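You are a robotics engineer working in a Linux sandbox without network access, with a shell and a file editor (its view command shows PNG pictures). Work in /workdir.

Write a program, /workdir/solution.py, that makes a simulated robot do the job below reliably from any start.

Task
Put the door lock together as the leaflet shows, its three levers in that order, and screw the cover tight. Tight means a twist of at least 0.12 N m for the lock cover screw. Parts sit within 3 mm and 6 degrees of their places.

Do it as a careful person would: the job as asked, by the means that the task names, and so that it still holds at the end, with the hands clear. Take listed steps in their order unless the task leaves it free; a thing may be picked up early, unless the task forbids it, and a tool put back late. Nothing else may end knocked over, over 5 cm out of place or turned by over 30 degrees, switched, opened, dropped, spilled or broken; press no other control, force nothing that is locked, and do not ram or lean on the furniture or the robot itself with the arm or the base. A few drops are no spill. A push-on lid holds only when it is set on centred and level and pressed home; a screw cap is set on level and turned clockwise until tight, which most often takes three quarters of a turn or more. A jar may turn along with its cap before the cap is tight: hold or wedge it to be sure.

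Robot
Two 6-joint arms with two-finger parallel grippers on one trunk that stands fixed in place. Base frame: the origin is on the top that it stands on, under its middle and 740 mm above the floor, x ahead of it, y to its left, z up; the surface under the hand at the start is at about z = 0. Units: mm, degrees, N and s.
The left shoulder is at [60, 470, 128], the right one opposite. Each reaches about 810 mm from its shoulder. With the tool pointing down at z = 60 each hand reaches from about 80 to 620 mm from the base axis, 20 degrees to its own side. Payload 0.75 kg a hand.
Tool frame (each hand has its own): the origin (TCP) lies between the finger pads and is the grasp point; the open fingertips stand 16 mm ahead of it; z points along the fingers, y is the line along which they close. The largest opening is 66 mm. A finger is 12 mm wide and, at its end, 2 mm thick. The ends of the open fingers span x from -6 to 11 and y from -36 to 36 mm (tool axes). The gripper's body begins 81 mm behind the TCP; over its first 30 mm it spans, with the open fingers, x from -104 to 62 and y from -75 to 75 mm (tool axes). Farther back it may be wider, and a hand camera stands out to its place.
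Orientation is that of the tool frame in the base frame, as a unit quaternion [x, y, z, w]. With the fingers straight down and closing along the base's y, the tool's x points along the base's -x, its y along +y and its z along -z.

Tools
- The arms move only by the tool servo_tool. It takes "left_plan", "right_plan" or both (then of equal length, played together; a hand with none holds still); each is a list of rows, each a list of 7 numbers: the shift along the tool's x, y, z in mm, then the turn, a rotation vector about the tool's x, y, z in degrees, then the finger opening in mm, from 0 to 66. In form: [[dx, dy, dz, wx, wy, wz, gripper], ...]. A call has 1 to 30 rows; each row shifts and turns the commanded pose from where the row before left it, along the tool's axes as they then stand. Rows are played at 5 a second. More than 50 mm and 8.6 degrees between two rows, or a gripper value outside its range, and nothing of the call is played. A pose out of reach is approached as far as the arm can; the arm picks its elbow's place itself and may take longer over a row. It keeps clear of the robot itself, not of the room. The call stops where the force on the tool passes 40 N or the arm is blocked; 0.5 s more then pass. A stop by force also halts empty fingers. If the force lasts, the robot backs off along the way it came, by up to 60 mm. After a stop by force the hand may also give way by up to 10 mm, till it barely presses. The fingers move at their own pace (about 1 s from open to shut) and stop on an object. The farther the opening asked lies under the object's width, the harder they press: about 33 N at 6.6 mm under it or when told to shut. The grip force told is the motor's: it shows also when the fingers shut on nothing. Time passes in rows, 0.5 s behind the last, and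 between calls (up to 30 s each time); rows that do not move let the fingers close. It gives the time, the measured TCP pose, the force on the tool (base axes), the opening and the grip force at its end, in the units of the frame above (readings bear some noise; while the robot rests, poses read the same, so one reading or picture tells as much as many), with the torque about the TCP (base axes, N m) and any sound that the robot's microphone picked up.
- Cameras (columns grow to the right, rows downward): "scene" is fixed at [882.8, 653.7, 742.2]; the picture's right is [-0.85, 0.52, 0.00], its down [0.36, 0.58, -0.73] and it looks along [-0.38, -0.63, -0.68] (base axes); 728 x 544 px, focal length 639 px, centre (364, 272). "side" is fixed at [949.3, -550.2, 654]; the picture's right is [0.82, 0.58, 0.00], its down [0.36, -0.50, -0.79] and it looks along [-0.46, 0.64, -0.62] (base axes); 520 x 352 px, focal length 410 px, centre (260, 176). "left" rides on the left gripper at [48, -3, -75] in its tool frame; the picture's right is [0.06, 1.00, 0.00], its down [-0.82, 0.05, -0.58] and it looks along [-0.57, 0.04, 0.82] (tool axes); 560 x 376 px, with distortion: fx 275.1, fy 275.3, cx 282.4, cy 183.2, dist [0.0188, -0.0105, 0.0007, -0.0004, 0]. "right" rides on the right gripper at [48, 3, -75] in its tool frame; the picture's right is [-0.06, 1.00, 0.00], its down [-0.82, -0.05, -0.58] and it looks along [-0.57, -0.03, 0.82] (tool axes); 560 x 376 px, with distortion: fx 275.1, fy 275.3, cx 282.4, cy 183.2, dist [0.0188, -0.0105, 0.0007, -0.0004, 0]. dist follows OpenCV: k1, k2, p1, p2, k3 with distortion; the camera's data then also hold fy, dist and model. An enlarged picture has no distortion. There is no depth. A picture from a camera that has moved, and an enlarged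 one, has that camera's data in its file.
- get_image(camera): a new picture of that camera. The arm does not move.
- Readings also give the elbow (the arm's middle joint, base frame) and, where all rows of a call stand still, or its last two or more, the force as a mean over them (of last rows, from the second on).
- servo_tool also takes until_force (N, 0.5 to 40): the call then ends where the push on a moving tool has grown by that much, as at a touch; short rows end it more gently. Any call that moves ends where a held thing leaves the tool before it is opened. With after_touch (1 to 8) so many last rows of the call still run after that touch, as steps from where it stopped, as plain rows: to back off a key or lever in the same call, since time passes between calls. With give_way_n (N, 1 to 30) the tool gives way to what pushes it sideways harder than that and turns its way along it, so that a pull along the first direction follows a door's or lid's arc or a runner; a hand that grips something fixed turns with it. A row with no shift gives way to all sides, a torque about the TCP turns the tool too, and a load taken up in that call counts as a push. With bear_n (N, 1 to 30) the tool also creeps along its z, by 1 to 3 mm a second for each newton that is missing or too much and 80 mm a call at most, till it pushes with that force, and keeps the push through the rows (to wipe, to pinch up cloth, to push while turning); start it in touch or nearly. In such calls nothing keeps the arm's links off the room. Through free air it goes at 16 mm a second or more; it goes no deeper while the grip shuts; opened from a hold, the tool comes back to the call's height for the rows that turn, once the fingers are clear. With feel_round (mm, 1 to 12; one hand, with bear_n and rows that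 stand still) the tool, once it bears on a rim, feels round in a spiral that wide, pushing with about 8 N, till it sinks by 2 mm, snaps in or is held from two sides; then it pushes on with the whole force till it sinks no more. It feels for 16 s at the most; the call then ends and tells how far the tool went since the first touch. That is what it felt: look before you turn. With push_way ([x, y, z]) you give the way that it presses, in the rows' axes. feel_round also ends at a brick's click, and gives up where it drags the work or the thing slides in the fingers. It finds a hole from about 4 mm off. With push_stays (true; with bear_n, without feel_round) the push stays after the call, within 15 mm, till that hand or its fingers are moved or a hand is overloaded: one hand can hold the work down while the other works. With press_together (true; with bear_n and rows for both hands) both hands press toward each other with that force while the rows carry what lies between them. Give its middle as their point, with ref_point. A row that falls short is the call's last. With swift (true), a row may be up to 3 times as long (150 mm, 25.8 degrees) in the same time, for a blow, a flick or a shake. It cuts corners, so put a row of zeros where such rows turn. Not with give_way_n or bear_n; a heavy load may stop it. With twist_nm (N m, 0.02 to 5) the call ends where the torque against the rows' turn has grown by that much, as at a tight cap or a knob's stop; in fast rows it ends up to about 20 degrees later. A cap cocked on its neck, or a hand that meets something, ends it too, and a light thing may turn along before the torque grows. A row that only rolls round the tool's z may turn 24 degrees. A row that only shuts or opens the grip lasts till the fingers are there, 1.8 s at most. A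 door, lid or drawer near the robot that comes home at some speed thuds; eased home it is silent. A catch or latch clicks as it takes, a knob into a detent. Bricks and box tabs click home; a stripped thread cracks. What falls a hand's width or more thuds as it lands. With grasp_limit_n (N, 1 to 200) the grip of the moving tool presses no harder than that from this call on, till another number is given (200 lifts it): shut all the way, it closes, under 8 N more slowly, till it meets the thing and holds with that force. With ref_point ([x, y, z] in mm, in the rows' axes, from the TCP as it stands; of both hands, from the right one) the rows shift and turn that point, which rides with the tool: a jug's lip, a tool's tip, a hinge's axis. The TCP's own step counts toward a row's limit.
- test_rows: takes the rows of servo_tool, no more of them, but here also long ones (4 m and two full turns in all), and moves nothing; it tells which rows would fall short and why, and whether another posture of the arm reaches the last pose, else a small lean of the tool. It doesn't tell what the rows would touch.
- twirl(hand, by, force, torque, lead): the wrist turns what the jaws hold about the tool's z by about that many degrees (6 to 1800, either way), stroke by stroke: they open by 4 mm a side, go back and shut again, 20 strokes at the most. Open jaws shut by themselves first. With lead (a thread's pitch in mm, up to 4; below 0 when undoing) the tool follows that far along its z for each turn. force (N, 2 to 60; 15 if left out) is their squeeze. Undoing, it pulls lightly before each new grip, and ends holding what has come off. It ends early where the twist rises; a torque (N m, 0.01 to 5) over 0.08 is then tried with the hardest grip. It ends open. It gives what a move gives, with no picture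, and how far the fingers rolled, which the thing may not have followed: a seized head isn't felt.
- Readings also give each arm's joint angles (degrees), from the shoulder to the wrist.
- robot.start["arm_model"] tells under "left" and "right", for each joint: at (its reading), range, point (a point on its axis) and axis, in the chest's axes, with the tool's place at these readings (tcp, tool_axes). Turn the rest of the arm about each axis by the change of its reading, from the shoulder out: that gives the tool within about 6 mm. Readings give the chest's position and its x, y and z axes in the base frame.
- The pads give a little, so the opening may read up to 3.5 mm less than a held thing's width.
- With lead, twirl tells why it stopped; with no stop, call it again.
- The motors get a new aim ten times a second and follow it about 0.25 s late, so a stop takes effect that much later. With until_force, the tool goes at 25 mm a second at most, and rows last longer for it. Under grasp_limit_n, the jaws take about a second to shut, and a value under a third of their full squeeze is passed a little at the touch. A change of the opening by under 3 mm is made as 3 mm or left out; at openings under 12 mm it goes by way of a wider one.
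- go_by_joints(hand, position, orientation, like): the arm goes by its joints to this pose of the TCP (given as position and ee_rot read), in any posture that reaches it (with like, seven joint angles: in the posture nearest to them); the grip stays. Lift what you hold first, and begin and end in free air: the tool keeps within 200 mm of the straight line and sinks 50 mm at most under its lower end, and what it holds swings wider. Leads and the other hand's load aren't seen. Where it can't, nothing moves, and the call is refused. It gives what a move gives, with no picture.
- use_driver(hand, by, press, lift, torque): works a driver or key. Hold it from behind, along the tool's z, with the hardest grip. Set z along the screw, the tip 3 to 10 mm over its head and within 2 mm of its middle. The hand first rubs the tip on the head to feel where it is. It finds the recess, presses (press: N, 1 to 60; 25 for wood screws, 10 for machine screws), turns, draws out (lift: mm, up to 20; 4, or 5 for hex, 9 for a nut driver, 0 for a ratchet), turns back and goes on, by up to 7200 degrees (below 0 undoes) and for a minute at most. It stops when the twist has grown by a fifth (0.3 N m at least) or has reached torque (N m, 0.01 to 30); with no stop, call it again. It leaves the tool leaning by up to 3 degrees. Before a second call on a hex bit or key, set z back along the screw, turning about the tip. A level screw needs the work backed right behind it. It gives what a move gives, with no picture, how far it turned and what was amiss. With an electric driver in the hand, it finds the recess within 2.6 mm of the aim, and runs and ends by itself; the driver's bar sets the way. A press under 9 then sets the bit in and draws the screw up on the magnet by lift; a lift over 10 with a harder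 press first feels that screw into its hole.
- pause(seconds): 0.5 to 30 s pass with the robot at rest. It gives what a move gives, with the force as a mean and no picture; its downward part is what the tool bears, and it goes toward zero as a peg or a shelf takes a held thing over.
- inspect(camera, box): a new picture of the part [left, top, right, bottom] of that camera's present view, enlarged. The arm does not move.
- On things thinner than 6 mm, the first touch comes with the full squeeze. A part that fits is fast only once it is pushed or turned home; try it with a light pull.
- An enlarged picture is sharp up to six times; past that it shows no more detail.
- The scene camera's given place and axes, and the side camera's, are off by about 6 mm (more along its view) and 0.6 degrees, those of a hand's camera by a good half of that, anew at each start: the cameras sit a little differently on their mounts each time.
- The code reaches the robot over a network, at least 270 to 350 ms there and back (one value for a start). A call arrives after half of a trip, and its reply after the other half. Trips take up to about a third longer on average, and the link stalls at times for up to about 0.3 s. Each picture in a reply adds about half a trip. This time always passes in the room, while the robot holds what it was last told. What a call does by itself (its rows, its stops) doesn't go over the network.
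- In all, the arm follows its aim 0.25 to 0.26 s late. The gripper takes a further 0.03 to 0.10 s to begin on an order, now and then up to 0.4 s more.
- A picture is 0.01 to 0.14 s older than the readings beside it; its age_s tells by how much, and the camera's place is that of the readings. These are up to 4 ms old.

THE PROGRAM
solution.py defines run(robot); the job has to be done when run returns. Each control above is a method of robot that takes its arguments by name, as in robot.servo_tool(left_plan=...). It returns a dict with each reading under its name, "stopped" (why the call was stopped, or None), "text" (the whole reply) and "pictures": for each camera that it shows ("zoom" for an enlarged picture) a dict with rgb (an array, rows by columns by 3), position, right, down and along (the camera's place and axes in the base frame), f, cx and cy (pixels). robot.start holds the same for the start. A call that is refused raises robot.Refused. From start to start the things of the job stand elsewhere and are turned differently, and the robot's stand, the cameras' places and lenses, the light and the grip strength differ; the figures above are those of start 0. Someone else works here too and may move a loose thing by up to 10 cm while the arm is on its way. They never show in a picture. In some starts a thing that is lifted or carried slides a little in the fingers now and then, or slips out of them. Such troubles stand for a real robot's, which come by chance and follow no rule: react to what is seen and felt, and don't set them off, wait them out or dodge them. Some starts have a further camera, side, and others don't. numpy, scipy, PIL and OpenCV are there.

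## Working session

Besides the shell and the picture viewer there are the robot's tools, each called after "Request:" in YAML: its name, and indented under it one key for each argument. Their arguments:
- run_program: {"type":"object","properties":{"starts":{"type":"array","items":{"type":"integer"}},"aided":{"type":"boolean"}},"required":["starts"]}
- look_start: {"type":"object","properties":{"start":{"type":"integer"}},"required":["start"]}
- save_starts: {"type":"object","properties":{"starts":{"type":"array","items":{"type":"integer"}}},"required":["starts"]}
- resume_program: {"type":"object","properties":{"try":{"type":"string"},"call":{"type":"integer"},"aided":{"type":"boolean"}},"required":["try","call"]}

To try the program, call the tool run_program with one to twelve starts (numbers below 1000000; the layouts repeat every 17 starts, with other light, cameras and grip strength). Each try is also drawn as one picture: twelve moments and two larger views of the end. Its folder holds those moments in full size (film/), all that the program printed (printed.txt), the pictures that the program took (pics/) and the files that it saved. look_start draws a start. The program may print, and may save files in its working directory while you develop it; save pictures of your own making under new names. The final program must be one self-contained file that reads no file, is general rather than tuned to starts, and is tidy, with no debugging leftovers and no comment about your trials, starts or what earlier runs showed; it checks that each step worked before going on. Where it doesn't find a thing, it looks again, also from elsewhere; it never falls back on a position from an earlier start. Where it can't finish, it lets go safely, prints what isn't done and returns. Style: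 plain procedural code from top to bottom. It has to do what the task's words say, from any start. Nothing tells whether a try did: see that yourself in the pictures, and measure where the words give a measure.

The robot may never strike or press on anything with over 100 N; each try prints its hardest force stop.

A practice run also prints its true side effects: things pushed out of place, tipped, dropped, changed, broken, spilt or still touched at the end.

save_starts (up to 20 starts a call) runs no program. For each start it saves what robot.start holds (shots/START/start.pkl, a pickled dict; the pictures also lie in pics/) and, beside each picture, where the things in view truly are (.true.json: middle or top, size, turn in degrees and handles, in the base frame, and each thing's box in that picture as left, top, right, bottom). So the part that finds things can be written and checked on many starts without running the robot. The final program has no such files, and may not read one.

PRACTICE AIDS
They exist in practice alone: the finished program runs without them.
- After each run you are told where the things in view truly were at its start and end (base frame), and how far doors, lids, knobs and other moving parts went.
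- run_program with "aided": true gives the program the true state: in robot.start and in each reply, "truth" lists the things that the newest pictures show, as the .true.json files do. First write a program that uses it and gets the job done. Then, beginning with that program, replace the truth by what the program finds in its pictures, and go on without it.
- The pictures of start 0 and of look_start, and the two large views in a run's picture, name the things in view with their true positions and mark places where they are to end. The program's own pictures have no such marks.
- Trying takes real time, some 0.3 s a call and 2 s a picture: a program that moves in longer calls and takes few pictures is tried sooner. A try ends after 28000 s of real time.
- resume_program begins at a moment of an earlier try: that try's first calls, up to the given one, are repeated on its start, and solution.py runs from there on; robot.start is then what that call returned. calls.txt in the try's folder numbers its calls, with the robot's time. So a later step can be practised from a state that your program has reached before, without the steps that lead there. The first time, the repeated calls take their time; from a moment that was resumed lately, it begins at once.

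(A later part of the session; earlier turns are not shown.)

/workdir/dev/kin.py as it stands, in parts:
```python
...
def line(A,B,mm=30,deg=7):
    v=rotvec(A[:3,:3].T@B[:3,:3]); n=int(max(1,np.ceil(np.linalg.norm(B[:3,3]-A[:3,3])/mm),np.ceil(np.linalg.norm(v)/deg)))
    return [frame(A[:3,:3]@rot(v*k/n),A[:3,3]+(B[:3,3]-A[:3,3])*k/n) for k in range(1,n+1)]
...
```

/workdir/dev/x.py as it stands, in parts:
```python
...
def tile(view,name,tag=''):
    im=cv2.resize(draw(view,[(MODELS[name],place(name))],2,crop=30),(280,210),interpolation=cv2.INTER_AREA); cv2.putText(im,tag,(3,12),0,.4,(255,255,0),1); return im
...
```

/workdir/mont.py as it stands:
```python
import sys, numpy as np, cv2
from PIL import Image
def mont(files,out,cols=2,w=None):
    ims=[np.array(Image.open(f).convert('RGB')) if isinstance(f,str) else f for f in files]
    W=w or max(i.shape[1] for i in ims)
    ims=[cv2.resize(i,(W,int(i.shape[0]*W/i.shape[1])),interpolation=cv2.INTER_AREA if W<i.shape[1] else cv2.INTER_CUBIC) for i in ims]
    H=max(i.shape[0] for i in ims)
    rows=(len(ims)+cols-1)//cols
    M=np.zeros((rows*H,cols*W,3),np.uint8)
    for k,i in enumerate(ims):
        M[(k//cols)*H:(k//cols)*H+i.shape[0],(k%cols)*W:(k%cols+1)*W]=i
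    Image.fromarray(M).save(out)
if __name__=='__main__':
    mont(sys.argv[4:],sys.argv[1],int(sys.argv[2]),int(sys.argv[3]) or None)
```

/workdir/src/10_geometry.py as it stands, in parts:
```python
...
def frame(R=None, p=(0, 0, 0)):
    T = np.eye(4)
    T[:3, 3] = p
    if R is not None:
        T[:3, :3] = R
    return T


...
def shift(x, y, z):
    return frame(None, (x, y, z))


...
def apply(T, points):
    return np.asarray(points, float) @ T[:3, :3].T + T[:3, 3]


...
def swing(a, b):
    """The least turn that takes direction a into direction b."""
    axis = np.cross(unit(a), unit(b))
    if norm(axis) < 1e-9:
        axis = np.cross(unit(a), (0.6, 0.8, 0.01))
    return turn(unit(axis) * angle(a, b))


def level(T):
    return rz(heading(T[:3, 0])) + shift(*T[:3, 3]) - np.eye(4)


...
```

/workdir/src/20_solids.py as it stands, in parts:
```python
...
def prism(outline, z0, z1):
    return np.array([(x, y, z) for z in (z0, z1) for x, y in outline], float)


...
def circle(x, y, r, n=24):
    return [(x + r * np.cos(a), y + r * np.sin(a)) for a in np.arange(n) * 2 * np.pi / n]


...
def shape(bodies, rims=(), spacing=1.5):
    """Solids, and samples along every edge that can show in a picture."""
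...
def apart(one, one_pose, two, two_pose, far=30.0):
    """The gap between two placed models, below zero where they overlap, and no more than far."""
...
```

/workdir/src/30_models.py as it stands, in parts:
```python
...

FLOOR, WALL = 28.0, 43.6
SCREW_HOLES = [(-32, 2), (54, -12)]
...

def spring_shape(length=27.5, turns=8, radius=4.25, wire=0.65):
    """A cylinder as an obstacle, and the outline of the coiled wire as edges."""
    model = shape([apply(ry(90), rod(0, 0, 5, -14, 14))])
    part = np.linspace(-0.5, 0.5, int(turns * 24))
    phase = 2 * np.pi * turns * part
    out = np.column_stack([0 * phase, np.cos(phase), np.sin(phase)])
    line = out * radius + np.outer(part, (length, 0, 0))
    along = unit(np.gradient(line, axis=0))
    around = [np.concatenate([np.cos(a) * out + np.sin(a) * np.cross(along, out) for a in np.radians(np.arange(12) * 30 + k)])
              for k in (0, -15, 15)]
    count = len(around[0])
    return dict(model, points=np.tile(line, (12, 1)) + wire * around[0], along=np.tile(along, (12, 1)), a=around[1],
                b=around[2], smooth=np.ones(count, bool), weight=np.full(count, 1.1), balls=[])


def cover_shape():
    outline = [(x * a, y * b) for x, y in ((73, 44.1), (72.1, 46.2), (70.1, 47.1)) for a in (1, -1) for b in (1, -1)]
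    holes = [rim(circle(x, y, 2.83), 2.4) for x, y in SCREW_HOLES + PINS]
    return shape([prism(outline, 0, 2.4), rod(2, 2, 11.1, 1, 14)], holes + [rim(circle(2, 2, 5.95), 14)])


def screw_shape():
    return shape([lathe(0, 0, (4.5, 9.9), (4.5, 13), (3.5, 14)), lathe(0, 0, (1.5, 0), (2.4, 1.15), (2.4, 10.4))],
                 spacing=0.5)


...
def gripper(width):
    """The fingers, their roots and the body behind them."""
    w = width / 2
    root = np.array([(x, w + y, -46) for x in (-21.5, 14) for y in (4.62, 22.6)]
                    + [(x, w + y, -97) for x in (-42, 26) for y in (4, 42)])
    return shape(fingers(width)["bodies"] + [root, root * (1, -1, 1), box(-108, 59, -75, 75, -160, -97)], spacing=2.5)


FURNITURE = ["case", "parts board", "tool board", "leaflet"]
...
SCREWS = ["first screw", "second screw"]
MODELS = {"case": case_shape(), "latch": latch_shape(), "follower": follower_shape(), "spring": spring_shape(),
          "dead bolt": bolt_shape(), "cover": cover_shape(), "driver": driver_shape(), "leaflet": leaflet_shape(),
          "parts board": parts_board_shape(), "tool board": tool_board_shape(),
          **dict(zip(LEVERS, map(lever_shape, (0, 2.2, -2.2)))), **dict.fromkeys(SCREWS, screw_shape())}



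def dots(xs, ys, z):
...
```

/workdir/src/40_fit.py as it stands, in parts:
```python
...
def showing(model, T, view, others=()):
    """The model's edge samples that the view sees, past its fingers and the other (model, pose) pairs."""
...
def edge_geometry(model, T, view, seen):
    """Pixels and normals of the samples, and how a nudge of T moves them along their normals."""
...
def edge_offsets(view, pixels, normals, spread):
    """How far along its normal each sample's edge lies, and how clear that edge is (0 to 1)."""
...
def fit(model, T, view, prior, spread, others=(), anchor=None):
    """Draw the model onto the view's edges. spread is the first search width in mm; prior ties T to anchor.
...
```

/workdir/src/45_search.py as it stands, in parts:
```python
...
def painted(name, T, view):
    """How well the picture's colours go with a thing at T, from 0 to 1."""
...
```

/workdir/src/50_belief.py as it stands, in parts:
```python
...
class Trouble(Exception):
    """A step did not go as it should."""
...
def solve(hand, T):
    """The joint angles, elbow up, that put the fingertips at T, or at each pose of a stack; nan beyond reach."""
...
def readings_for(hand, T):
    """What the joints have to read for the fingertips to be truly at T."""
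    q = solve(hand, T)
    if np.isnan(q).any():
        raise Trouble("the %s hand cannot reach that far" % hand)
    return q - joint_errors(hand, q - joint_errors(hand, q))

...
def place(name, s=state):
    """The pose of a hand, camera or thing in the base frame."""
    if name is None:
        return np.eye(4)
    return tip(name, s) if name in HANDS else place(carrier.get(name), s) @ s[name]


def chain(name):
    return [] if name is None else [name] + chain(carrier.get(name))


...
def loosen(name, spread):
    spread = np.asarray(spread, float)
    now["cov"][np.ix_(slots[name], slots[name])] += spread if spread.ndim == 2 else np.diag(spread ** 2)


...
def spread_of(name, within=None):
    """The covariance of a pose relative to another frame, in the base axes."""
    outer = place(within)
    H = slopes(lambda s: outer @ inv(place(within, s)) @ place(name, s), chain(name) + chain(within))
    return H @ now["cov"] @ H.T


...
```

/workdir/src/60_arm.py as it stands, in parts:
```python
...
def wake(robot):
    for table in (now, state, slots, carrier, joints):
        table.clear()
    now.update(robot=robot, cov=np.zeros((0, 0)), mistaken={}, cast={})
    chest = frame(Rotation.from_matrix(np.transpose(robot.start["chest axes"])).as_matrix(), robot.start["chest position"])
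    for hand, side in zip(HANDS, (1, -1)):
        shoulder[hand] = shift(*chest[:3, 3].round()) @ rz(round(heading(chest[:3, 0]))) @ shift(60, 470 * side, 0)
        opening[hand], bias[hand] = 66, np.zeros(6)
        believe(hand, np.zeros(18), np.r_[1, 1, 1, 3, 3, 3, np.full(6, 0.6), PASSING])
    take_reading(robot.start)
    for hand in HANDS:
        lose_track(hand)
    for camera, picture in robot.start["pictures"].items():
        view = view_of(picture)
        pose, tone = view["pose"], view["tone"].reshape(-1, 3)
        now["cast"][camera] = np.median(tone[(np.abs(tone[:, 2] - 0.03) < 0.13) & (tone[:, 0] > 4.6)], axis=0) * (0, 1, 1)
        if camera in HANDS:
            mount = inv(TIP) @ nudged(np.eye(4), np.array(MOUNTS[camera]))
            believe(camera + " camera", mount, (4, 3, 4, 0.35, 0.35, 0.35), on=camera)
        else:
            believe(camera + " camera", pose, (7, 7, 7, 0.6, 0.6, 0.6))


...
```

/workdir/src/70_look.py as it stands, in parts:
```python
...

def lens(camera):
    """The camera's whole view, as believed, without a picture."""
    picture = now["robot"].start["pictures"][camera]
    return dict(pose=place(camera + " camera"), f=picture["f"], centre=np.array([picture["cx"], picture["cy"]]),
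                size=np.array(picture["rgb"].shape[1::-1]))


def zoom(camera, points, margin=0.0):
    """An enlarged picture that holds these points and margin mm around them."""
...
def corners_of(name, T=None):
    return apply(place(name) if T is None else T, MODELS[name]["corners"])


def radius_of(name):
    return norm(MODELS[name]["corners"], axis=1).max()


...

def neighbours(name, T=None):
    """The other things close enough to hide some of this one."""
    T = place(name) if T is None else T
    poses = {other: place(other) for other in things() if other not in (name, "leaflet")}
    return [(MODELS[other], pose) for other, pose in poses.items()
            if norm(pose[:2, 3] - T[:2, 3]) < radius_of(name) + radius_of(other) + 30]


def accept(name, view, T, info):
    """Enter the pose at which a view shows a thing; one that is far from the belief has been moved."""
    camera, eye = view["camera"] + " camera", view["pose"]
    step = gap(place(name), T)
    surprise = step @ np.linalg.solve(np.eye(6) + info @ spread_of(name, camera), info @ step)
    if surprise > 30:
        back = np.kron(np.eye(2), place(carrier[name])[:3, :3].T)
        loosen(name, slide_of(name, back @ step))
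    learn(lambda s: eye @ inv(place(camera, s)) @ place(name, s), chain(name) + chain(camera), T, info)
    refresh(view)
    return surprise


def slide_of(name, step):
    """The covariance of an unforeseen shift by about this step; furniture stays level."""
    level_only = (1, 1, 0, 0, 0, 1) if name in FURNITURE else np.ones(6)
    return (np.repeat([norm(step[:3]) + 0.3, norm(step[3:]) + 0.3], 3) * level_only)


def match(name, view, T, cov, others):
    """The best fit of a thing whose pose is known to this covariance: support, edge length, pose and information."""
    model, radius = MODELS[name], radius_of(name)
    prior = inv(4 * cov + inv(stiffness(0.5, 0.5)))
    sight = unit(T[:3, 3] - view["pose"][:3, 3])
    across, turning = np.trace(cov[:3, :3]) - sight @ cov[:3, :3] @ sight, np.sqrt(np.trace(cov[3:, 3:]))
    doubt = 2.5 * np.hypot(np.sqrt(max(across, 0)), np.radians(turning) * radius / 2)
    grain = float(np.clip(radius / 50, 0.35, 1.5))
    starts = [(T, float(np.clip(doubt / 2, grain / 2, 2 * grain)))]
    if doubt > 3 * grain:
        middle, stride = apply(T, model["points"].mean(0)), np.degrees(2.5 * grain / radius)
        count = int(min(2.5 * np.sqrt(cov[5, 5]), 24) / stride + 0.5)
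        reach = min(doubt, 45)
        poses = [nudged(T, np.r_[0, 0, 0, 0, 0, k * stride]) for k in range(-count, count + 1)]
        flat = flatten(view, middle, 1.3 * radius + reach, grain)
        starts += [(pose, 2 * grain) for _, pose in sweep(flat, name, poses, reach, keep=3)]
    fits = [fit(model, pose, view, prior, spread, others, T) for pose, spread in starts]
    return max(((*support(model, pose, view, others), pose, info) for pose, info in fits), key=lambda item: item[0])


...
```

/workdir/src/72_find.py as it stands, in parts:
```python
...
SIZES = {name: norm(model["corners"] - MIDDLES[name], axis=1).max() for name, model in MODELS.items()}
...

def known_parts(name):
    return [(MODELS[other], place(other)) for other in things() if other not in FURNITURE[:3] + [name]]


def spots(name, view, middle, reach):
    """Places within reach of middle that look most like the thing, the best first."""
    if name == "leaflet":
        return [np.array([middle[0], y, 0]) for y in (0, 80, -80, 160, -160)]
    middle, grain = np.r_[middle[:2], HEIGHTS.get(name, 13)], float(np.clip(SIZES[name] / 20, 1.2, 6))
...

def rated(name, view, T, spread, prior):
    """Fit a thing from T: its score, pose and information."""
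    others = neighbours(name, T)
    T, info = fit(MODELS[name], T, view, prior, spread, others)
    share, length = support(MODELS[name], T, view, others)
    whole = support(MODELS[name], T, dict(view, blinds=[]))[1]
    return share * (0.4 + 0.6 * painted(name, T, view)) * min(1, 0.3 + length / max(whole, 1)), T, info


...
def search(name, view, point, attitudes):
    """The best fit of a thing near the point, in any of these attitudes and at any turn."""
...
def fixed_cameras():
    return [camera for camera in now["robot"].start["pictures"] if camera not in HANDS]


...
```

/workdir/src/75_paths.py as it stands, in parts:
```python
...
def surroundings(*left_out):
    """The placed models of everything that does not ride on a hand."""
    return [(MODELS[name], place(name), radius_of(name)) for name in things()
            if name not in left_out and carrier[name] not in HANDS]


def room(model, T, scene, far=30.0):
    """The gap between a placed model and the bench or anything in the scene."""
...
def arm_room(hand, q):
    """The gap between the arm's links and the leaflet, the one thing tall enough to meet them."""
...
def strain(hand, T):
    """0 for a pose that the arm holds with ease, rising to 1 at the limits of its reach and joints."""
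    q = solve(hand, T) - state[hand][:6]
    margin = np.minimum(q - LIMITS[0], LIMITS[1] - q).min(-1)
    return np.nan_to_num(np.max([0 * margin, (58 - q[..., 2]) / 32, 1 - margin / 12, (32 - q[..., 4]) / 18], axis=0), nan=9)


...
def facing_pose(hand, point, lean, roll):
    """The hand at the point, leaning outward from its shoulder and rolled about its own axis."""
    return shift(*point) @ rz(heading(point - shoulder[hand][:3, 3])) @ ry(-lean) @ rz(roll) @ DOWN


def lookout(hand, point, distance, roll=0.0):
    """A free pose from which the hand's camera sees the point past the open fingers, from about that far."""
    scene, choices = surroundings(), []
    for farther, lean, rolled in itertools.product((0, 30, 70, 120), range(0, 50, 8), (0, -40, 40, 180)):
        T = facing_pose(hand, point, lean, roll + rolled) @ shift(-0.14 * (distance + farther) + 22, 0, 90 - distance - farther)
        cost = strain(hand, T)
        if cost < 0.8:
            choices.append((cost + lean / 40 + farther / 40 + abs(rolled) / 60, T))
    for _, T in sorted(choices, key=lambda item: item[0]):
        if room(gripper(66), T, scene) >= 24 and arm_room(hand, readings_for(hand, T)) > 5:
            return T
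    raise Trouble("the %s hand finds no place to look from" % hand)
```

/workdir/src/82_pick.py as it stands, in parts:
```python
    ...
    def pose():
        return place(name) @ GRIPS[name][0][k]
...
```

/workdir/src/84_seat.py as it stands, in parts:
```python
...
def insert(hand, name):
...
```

```bash
cd /workdir; python - <<'E'
import re
def sub(p,a,b,n=1):
    s=open(p).read(); assert a in s,(p,a); open(p,'w').write(s.replace(a,b) if n==0 else s.replace(a,b,n))
def block(p,a,b,new):
    s=open(p).read(); i=s.index(a); j=s.index(b,i+1) if b else len(s); open(p,'w').write(s[:i]+new+s[j:])
open('dev/ed.py','w').write('''def sub(p,a,b):
    p='/workdir/'+p; s=open(p).read(); assert s.count(a)==1,(p,a,s.count(a)); open(p,'w').write(s.replace(a,b))
def block(p,a,b,new):
    p='/workdir/'+p; s=open(p).read(); i=s.index(a); j=s.index(b,i+1) if b else len(s); open(p,'w').write(s[:i]+new+s[j:])
def fn(p,name,new):
    """Replace a top-level function."""
    import re
    p='/workdir/'+p; s=open(p).read(); i=s.index('def %s('%name); m=re.search(r'\\n\\n\\n+(?=\\S)',s[i:]); j=i+m.start() if m else len(s)
    if new.strip(): open(p,'w').write(s[:i]+new.strip('\\n')+(s[j:] if m else '\\n'))
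    else: open(p,'w').write(s[:i]+(s[i+m.end():] if m else ''))
''')
import sys; sys.path.insert(0,'dev'); from ed import *
sub('src/30_models.py','''def spring_shape(length=27.5, turns=8, radius=4.25, wire=0.65):''','''def spring_shape(turns=8, radius=4.25, wire=0.65):''')
sub('src/30_models.py','np.outer(part, (length, 0, 0))','np.outer(part, (turns * PITCH, 0, 0))')
sub('src/30_models.py','weight=np.full(count, 1.1), balls=[])','weight=np.full(count, 1.1), balls=[], run=np.tile(line[:, 0], 12),\n                clarity=0.72)')
sub('src/30_models.py','FLOOR, WALL = 28.0, 43.6','FLOOR, WALL, PITCH = 28.0, 43.6, 3.44')
sub('src/30_models.py','''**dict.fromkeys(SCREWS, screw_shape())}


''','''**dict.fromkeys(SCREWS, screw_shape())}
LONG_COIL = spring_shape(13)
''')
sub('src/30_models.py','''holes + [rim(circle(2, 2, 5.95), 14)])''','''holes + [rim(circle(2, 2, 5.95), 14)])
    return dict(model, weight=model["weight"] * np.where(model["i"] < len(np.vstack(model["bodies"])), 1, 2.5))''')
sub('src/30_models.py','''    return shape([prism(outline, 0, 2.4), rod(2, 2, 11.1, 1, 14)]''','''    model = shape([prism(outline, 0, 2.4), rod(2, 2, 11.1, 1, 14)]''')
fn('src/40_fit.py','support','''
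def evidence(model, T, view, others=(), slack=1.3):
    """The visible edge samples, the length of each in pixels, and how well the picture confirms it."""
    seen = showing(model, T, view, others)
    if len(seen) < 4:
        return seen[:0], np.zeros(0), np.zeros(0)
    pixels, normals, _, length = edge_geometry(model, T, view, seen)
    offsets, clear = edge_offsets(view, pixels, normals, slack)
    return seen, length, clear * np.exp(-0.5 * (offsets / slack) ** 2) / model.get("clarity", 1)


def support(model, T, view, others=(), slack=1.3):
    """The share of the visible edges that the picture confirms, and their length in pixels."""
    _, length, confirmed = evidence(model, T, view, others, slack)
    return float(length @ confirmed / max(length.sum(), 1e-9)), float(length.sum())
''')
s=open('src/40_fit.py').read().rstrip('\n')+'''


def fit_coil(T, view, prior, spread, others, anchor):
    """A coil fits as well when it is screwed along itself: try its phases, then find its ends."""
    model = MODELS["spring"]
    fits = [fit(model, T @ rx(roll), view, prior, spread, others, anchor @ rx(roll))[0] for roll in (0, 120, 240)]
    T = max(fits, key=lambda pose: support(model, pose, view, others)[0])
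    seen, length, confirmed = evidence(LONG_COIL, T, view, others)
    gains, runs = length * (confirmed - 0.45), LONG_COIL["run"][seen]
    run = max(np.arange(-24, 25) * PITCH / 12, key=lambda x: gains[np.abs(runs - x) < 4 * PITCH].sum() - abs(x) / 10)
    T, info = fit(model, T @ shift(run, 0, 0) @ rx(360 * run / PITCH), view, prior, 0.2, others)
    along = np.r_[T[:3, 0], 0, 0, 0]
    unrolled = frame((swing(anchor[:3, 0], T[:3, 0]) @ anchor)[:3, :3], T[:3, 3])
    return *support(model, T, view, others), unrolled, np.linalg.solve(np.eye(6) + 0.3 * info @ np.outer(along, along), info)


def fit_thing(name, T, view, prior, spread, others, anchor):
    """Fit a thing from T: the support and edge length found, its pose and the information about it."""
    if name == "spring":
        return fit_coil(T, view, prior, spread, others, anchor)
    T, info = fit(MODELS[name], T, view, prior, spread, others, anchor)
    return *support(MODELS[name], T, view, others), T, info
'''
open('src/40_fit.py','w').write(s)
fn('src/70_look.py','lens','''
def lens(camera):
    """The camera's whole view, as believed, without a picture."""
    return dict(now["lenses"][camera], pose=place(camera + " camera"))
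''')
sub('src/60_arm.py','mistaken={}, cast={})','mistaken={}, cast={}, lenses={})')
sub('src/60_arm.py','''        now["cast"][camera] =''','''        now["lenses"][camera] = {key: view[key] for key in ("f", "centre", "size")}
        now["cast"][camera] =''')
sub('src/72_find.py','for camera in now["robot"].start["pictures"] if','for camera in now["lenses"] if')
fn('src/70_look.py','neighbours','''
def neighbours(name, T=None):
    """The other things close enough to hide some of this one, were it at T with all that rides on it."""
    T = place(name) if T is None else T
    poses = {other: T @ state[other] if carrier[other] == name else place(other)
             for other in things() if other not in (name, "leaflet")}
    return [(MODELS[other], pose) for other, pose in poses.items()
            if norm(pose[:2, 3] - T[:2, 3]) < radius_of(name) + radius_of(other) + 30]
''')
sub('src/70_look.py','''    fits = [fit(model, pose, view, prior, spread, others, T) for pose, spread in starts]
    return max(((*support(model, pose, view, others), pose, info) for pose, info in fits), key=lambda item: item[0])''','''    fits = [fit_thing(name, pose, view, prior, spread, others, T) for pose, spread in starts]
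    return max(fits, key=lambda item: item[0] + 0.02 * (item is fits[0]))''')
sub('src/70_look.py','''    starts = [(T, float(np.clip(doubt / 2, grain / 2, 2 * grain)))]
''','''    starts = [(T, float(np.clip(doubt / 2, grain / 2, 2 * grain)))]
    starts += [(T, grain / 2)] if doubt > 3 * grain else []
''')
fn('src/70_look.py','observe','''
def observe(name, view, least=0.5, astray=np.zeros(6)):
    """Bring a thing's pose up to date from a view, allowing for it to be astray. Tells whether the view shows it."""
    cov = spread_of(name, view["camera"] + " camera") + np.diag(np.square(astray))
    share, length, T, info = match(name, view, place(name), cov, neighbours(name))
    if share < least or length < 120:
        return False
    accept(name, view, T, info)
    return True


def look_at(camera, name, least=0.5, astray=np.zeros(6)):
    margin = 4 + 2.5 * np.sqrt(np.trace(spread_of(name, camera + " camera")[:3, :3]) + astray[0] ** 2)
    return observe(name, zoom(camera, corners_of(name), min(margin, 50)), least, astray)


def adrift(name, mm, degrees):
    """How far a thing may be astray; furniture stays level."""
    return np.repeat([mm, degrees], 3) * ((1, 1, 0, 0, 0, 1) if name in FURNITURE else 1)
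''')
fn('src/70_look.py','slide_of','')
sub('src/70_look.py','''        back = np.kron(np.eye(2), place(carrier[name])[:3, :3].T)
        loosen(name, slide_of(name, back @ step))''','''        loosen(name, adrift(name, norm(step[:3]) + 0.3, norm(step[3:]) + 0.3))''')
fn('src/82_pick.py','look_at','')
fn('src/72_find.py','rated','''
def rated(name, view, T, spread, prior):
    """Fit a thing from T: its score, pose and information."""
    share, length, T, info = fit_thing(name, T, view, prior, spread, neighbours(name, T), T)
    whole = evidence(MODELS[name], T, dict(view, blinds=[]), riders_of(name, T))[1].sum()
    clash = any(apart(MODELS[name], T, *other, 0) < -2.5 for other in known_parts(name)) if SIZES[name] < 16 else False
    return share * (0.4 + 0.6 * painted(name, T, view)) * min(1, 0.3 + length / max(whole, 1)) * (not clash), T, info
''')
fn('src/72_find.py','known_parts','''
def known_parts(name):
    return [(MODELS[other], place(other)) for other in things() if other not in FURNITURE[:3] and name not in chain(other)]


def riders_of(name, T):
    return [(MODELS[other], T @ state[other]) for other in things() if carrier[other] == name]
''')
fn('src/75_paths.py','lookout','''
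def lookout(hand, point, distance, roll=0.0):
    """A free pose from which the hand's camera sees the point between the open fingers, from about that far."""
    scene, choices = surroundings(), []
    for farther, lean, rolled in itertools.product((0, 30, 70, 120), range(0, 50, 8), (0, -40, 40, 180)):
        sight = apply(shift(*state[hand + " camera"][:3, 3]) @ ry(-20), (0, 0, distance + farther))
        T = facing_pose(hand, point, lean, roll + rolled) @ shift(*-sight)
        cost = strain(hand, T)
        if cost < 0.8:
            choices.append((cost + lean / 40 + farther / 40 + abs(rolled) / 60, T))
    for _, T in sorted(choices, key=lambda item: item[0]):
        if room(gripper(66), T, scene) >= 24 and arm_room(hand, readings_for(hand, T)) > 5:
            return T
    raise Trouble("the %s hand finds no place to look from" % hand)
''')
E
cd dev; python - <<'E'
from t_plan import *
for t in true_things(0): print(t['name'],t['size'],t['centre'][2],{k:v for k,v in t.items() if k not in('name','size','centre','yaw','box')})
E
cat t_find.py | head -40
```

```text
rim lock case [190.0, 140.0, 50.0] 25.0 {'tilt': 0, 'foot_top_z': [0.0, 50.0]}
latch bolt [108.0, 26.0, 13.0] 14.0 {'tilt': 9, 'foot_top_z': [0.0, 29.0]}
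latch spring [28.0, 10.0, 10.0] 14.0 {'tilt': 0, 'foot_top_z': [9.0, 19.0]}
spindle follower [32.0, 16.0, 15.0] 17.0 {'tilt': 0, 'foot_top_z': [9.0, 24.0]}
dead bolt [116.0, 22.0, 15.0] 25.0 {'tilt': 0, 'foot_top_z': [17.0, 32.0]}
brass lock lever [66.0, 20.0, 3.0] 19.0 {'tilt': 0, 'foot_top_z': [17.0, 20.0]}
blued lock lever [66.0, 20.0, 3.0] 19.0 {'tilt': 0, 'foot_top_z': [17.0, 20.0]}
copper lock lever [66.0, 20.0, 3.0] 19.0 {'tilt': 0, 'foot_top_z': [17.0, 20.0]}
lock cover [146.0, 94.0, 14.0] 19.0 {'tilt': 9, 'foot_top_z': [0.0, 38.0]}
lock cover screw [9.0, 9.0, 14.0] 13.0 {'tilt': 75, 'foot_top_z': [5.0, 20.0]}
lock cover screw [9.0, 9.0, 14.0] 4.0 {'tilt': 76, 'foot_top_z': [-4.0, 11.0]}
lock leaflet [420.0, 193.0, 265.0] 133.0 {'tilt': 0, 'foot_top_z': [0.0, 265.0]}
short screwdriver [95.0, 36.0, 33.0] 57.0 {'tilt': 83, 'foot_top_z': [8.0, 107.0], 'handles': [[380.0, 349.0, 83.0]]}
lock cover board [210.0, 270.0, 45.0] 23.0 {'tilt': 0, 'foot_top_z': [0.0, 45.0]}
lock parts board [210.0, 270.0, 17.0] 9.0 {'tilt': 0, 'foot_top_z': [0.0, 17.0]}
import sys; sys.path.insert(0,'/workdir/dev')
from x import *
from x import _accept
import types
def setup(d):
    L=rec.load(d); st=L[0][2]
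    for p in st['pictures'].values(): rec.rgb(p)
    wake(types.SimpleNamespace(start=st)); return L
def mkview(k,r):
    v=view_of(rec.rgb(r['pictures']['zoom'])); v['camera']=k['camera']; v['pose']=place(k['camera']+' camera'); return v
if __name__=='__main__':
  ims=[]
  for d in sys.argv[2:]:
    L=setup(d); cam=sys.argv[1]; truth=pickle.load(open(d+'/truth.pkl','rb'))
    V=[(t['name'],mkview(k,r)) for n,k,r,t in L if n=='inspect' and t and k['camera']==cam]
    whole=V[0][1]
    def best_view(pts):
        c=[v for _,v in V if inside(v,project(v,pts)).all()]; v=max(c,key=lambda v:v['f']) if c else whole; v['pose']=place(cam+' camera'); return v
    for name in ['case','parts board','tool board','driver','cover',*LEVERS[::-1],'dead bolt','latch','follower','spring',*SCREWS]:
        t0=time.time(); whole['pose']=place(cam+' camera')
        S=spots(name,whole,np.array([460,30,0]),480,10 if name in SCREWS+['spring'] else 4); t1=time.time(); R=[]
        for sc,p in S:
            v=best_view(p+fence(SIZES[name],SIZES[name],0)*.9); R.append((*search(name,v,p,ATTITUDES[name][0]),v,p))
        sc,T,info,v,p=max(R,key=lambda r:r[0])
        tr=[t for t in truth if NAMES.get(t['name'])==name.replace('first ','').replace('second ','')]
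        e=min([norm(np.array(t['centre'][:2])-apply(T,MIDDLES[name])[:2]) for t in tr] or [-1])
        print(d[-8:],'%-12s'%name,'err %.0f'%e,flat_of(T),'spots',np.array([s for s,_ in S]),'scores',np.array([r[0] for r in R]),'%.1f+%.1fs'%(t1-t0,time.time()-t1))
        believe(name,T,first_spread(name)); _accept(name,v,T,info)
        ims.append(cv2.resize(draw(v,[(MODELS[name],T)],2,crop=30),(280,210)))
  mont(ims,'m1.png',7,None)
```

```bash
cd /workdir && ls && wc -l src/*.py dev/*.py && cat solution.py && cat dev/x.py && cat dev/load.py && cat dev/lg.sh
```

```text
__pycache__
case_ba.pkl
dev
leaf.py
m1.png
m2.png
m3.png
mont.py
pics
plotlay.py
runs
shots
solution.py
src
start0
    96 src/10_geometry.py
   103 src/20_solids.py
   184 src/30_models.py
   165 src/40_fit.py
   116 src/45_search.py
   142 src/50_belief.py
   140 src/60_arm.py
   131 src/70_look.py
   110 src/72_find.py
    92 src/75_paths.py
   101 src/80_grips.py
    93 src/82_pick.py
    60 src/84_seat.py
   118 src/86_case.py
     8 dev/an1.py
    18 dev/an2.py
    22 dev/an3.py
    11 dev/an4.py
    13 dev/an5.py
    20 dev/an6.py
    10 dev/an7.py
    37 dev/ba.py
    10 dev/ed.py
    36 dev/kin.py
    36 dev/layout.py
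    30 dev/load.py
    26 dev/m_boards.py
    18 dev/m_bolts.py
    32 dev/m_case.py
    26 dev/m_driver.py
    20 dev/m_fing.py
    33 dev/m_small.py
    12 dev/m_spring.py
    23 dev/measure.py
    30 dev/rec.py
    15 dev/sheet.py
    30 dev/t_find.py
    29 dev/t_plan.py
    81 dev/x.py
  2277 total
import sys; sys.path.insert(0,'/workdir/dev')
from x import *
def run(robot):
    robot=rec.Rec(robot); wake(robot)
    for h in HANDS: park(h); calibrate_fingers(h)
    for name in ['leaflet','case','parts board','tool board','driver','cover',*LEVERS[::-1],'dead bolt','latch','follower','spring']:
        log('FOUND',name,find_from_afar(name,zones_for(name)[:1]))
    h='right'
    for n in ('case','parts board'):
        travel(h,lookout(h,place(n)[:3,3]+(0,0,20),230)); look_at(h,n,.5)
    try:
        bring_case(h,list(SEATS)[:7])
        for name in list(SEATS)[:7]:
            if name not in state: continue
            log('====',name)
            c,k,w=best_grip(h,name,place(name),seat_costs(h,name))
            if c==np.inf: continue
            pick(h,name,k,w)
            insert(h,name)
    except Trouble as e:
        log('TROUBLE',e); let_go(h,40)
    park(h)
"""Development only: the source pieces plus logging helpers, for experiments run as solution.py."""
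import sys; sys.path.insert(0,'/workdir/dev')
from load import *
import time,pickle,traceback
LOG=None
def log(*a):
    global LOG
    if LOG is None: LOG=open('log.txt','w')
    print('%6.1f'%(now['reading']['time_s'] if 'reading' in now else 0),*[np.round(x,2) if isinstance(x,(float,np.ndarray)) else x for x in a],file=LOG,flush=True)
NAMES={'rim lock case':'case','latch bolt':'latch','latch spring':'spring','spindle follower':'follower','dead bolt':'dead bolt','brass lock lever':'brass lever','blued lock lever':'blued lever','copper lock lever':'copper lever','lock cover':'cover','lock leaflet':'leaflet','short screwdriver':'driver','lock cover board':'tool board','lock parts board':'parts board','lock cover screw':'screw'}
def flat_of(T): return np.r_[T[:3,3],heading(T[:3,0]),angle(T[:3,2],UP)]
shots=[0]
def snap(view,names,tag=''):
    im=draw(view,[(MODELS[n],place(n)) for n in names if n in state],1)
    shots[0]+=1; cv2.putText(im,'%d %s'%(shots[0],tag),(4,16),0,.5,(255,255,0),1); Image.fromarray(im).save('v%03d.jpg'%shots[0],quality=88)
_accept=accept; __all__=None; del __all__
def accept(name,view,T,info):
    step=gap(place(name),T); s=_accept(name,view,T,info)
    log('  saw',name,view['camera'],'step',step,'surprise %.0f'%s,'support %.2f'%support(MODELS[name],place(name),view,neighbours(name))[0]); return s
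import load as _l; _l.accept=accept
def seed(robot):
    """Park, calibrate, and take the furniture from the truth."""
    wake(robot)
    for h in HANDS: park(h); calibrate_fingers(h)
    truth=list(robot.start['truth'])
    for cam in robot.start['pictures']:
        if cam not in HANDS: truth+=[t for t in robot.get_image(camera=cam)['truth'] if t['name'] not in [u['name'] for u in truth]]
    for t in truth:
        if NAMES.get(t['name']) in FURNITURE: believe(NAMES[t['name']],truth_pose(t),(2,2,.2,.05,.05,1))
        if NAMES.get(t['name'])=='driver': believe('driver',shift(*t['centre'][:2],12)@rz(t['yaw']+95),(5,5,2,2,2,5))
    for cam in robot.start['pictures']:
        if cam in HANDS: continue
        for n in FURNITURE[:3]:
            if n in state: observe(n,zoom(cam,corners_of(n),20),.35)
    return truth
def tell(h,tag=''):
    r=now['reading']; log(tag,h,tip(h)[:3,3],'F',np.array(r[h+'_contact_force']),'M',np.array(r[h+'_wrist_torque']),'w',r[h+'_gripper_width'],r[h+'_grasp_force'],r['stopped'])
def traced(fn,fmt):
    """Replace a source function by one that logs its result."""
    f=getattr(_l,fn)
    def g(*a,**k):
        r=f(*a,**k); fmt(r,*a,**k); return r
    setattr(_l,fn,g); globals()[fn]=g
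traced('search',lambda r,name,view,point,att: log('    search',name,view['camera'],point[:2].round(),len(att),'score %.2f'%r[0],flat_of(r[1])))
def tile(view,name,tag=''):
    im=cv2.resize(draw(view,[(MODELS[name],place(name))],2,crop=30),(280,210),interpolation=cv2.INTER_AREA); cv2.putText(im,tag,(3,12),0,.4,(255,255,0),1); return im
def wrapped(fn,before=None,after=None):
    f=getattr(_l,fn)
    def g(*a,**k):
        if before: before(*a,**k)
        try: r=f(*a,**k)
        except Trouble as e: log('!!',fn,e); raise
        if after: after(r,*a,**k)
        return r
    setattr(_l,fn,g); globals()[fn]=g
TILES=[]
def keep(view,names,tag='',size=(400,270)):
    im=draw(view,[(MODELS[n],place(n)) for n in names if n in state],1) if 0 else view['rgb'].copy()
    for i,n in enumerate(names):
        if n in state: im=draw(view,[(MODELS[n],place(n))],1,neighbours(n),im)
    shots[0]+=1; cv2.putText(im,'%d %s'%(shots[0],tag),(4,18),0,.65,(255,255,0),2); Image.fromarray(im).save('v%03d.jpg'%shots[0],quality=85); return shots[0]
def _obs(r,name,view,least=.5):
    n=keep(view,[name],name+(' ok' if r else ' NO')); log('  observe #%d'%n,name,r,'' if r else 'share %.2f len %d'%tuple(now['last'][:2]))
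wrapped('match',after=lambda r,*a,**k: now.__setitem__('last',r))
wrapped('observe',after=_obs)
_calls=[0]
wrapped('send',after=lambda r,*a,**k: (_calls.__setitem__(0,_calls[0]+1), r['stopped'] and log('   STOPPED',r['stopped'])))
wrapped('settle',before=lambda *a,**k: now.__setitem__('c0',_calls[0]),after=lambda r,hand,T,*a,**k: log('  settle',r,'calls',_calls[0]-now['c0'],gap(tip(hand),T)))
wrapped('grasp',after=lambda r,hand,*a: tell(hand,'  grasp'))
wrapped('best_grip',after=lambda r,hand,name,T,*a,**k: log('best_grip',name,r,'lean %.0f'%angle((T@GRIPS[name][0][r[1]])[:3,2],-UP),GRIPS[name][0][r[1]][:3,3]))
def seat_err(name):
    return min((gap(SEATS[name]@a,inv(place('case'))@place(name)) for a in ALIKE.get(name,[np.eye(4)])),key=lambda g:norm(g[3:]))
def _play(r,hand,path,*a,**k):
    if now.get('insink'): log('     sink',now['insink'],seat_err(now['insink']),'F',np.array(r[hand+'_contact_force']),'lead',_l.lead_of(hand))
wrapped('play',after=_play)
wrapped('sink',before=lambda hand,*a: now.__setitem__('insink',load_of(hand)),after=lambda r,*a: (now.pop('insink'),log('  sink left %.1f'%r)))
wrapped('slide_case',after=lambda r,step,pivot: log('   drag step',step,'case',flat_of(place('case'))[[0,1,3]],'F',np.array(now['reading'][now['hand']+'_contact_force']),now['reading'][now['hand']+'_wrist_torque'],now['reading'][now['hand']+'_gripper_width']))
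wrapped('drag_case',before=lambda hand,route: (now.__setitem__('hand',hand),log('DRAG',hand,flat_of(place('case'))[[0,1,3]],'->',flat_of(route[-1])[[0,1,3]],len(route),np.array(now['plan']))),after=lambda r,*a: log('dragged',flat_of(place('case'))[[0,1,3]]))
wrapped('seat_plan',after=lambda r,hand,name: log('seat_plan',name,'cost %.2f drop %.1f'%(r[0],r[2])))
wrapped('look_at_seat',after=lambda r,hand,name: log('  at seat',name,r,seat_err(name)))
wrapped('insert',after=lambda r,hand,name: log('INSERTED',name,seat_err(name)))
"""Development only: runs the source pieces in one namespace."""
import glob,sys
sys.path.insert(0,'/workdir/dev'); sys.path.insert(0,'/workdir')
for _f in sorted(glob.glob('/workdir/src/*.py')): exec(compile(open(_f).read(),_f,'exec'))
from PIL import Image
from mont import mont
import rec
np.set_printoptions(precision=2,suppress=True,linewidth=170)
def draw(view,items,k=1,others=(),im=None,crop=None):
    im=cv2.resize(view['rgb'],None,fx=k,fy=k,interpolation=cv2.INTER_CUBIC) if im is None else im
    allp=[]
    for n,(m,T) in enumerate(items):
        s=showing(m,T,view,others); px=(project(view,apply(T,m['points'][s]))+.5)*k-.5; allp.append(px)
        for p in px: cv2.circle(im,(int(p[0]*16),int(p[1]*16)),10,[(255,0,0),(0,255,0),(0,255,255),(255,0,255)][n%4],-1,cv2.LINE_AA,4)
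    if crop and len(np.vstack(allp)):
        p=np.vstack(allp); c=(p.min(0)+p.max(0))/2; s=max((p.max(0)-p.min(0))*[1,1.33])/2+crop
        im=cv2.getRectSubPix(im,(int(2*s),int(1.5*s)),tuple(map(float,c)))
    return im
def ortho(view,T,z,xr,yr,k,grid=10):
    xs=np.arange(xr[0],xr[1],1/k); ys=np.arange(yr[1],yr[0],-1/k); X,Y=np.meshgrid(xs,ys)
    px=project(view,apply(T,np.stack([X,Y,0*X+z],-1))).astype(np.float32)
    im=cv2.remap(view['rgb'],px[...,0],px[...,1],cv2.INTER_CUBIC)
    im=(255*(im/255.)**.7).astype(np.uint8)
    for x in np.arange(np.ceil(xr[0]/grid)*grid,xr[1],grid):
        cv2.putText(im,'%d'%x,(int((x-xr[0])*k)-8,12),0,.4,(255,0,0),1)
        for y in np.arange(np.ceil(yr[0]/grid)*grid,yr[1],grid):
            cv2.drawMarker(im,(int(round((x-xr[0])*k)),int(round((yr[1]-y)*k))),(255,0,0),0,5,1)
    for y in np.arange(np.ceil(yr[0]/grid)*grid,yr[1],grid): cv2.putText(im,'%d'%y,(0,int((yr[1]-y)*k)+4),0,.4,(255,0,0),1)
    return im
def truth_pose(t): return shift(t['centre'][0],t['centre'][1],0)@rz(t['yaw'])
#!/bin/bash
# lg.sh run from-pattern [n] : compact log
sed -n "/$2/,\$p" /workdir/runs/$1/log.txt | grep -v -e search -e 'observe #.* True' | sed -e 's/np.float64//g; s/np.int64//g; s/  */ /g; s/\[ /[/g; s/\(\.[0-9][0-9]\)[0-9]*/\1/g' | cut -c1-${4:-150} | head -${3:-60}
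```

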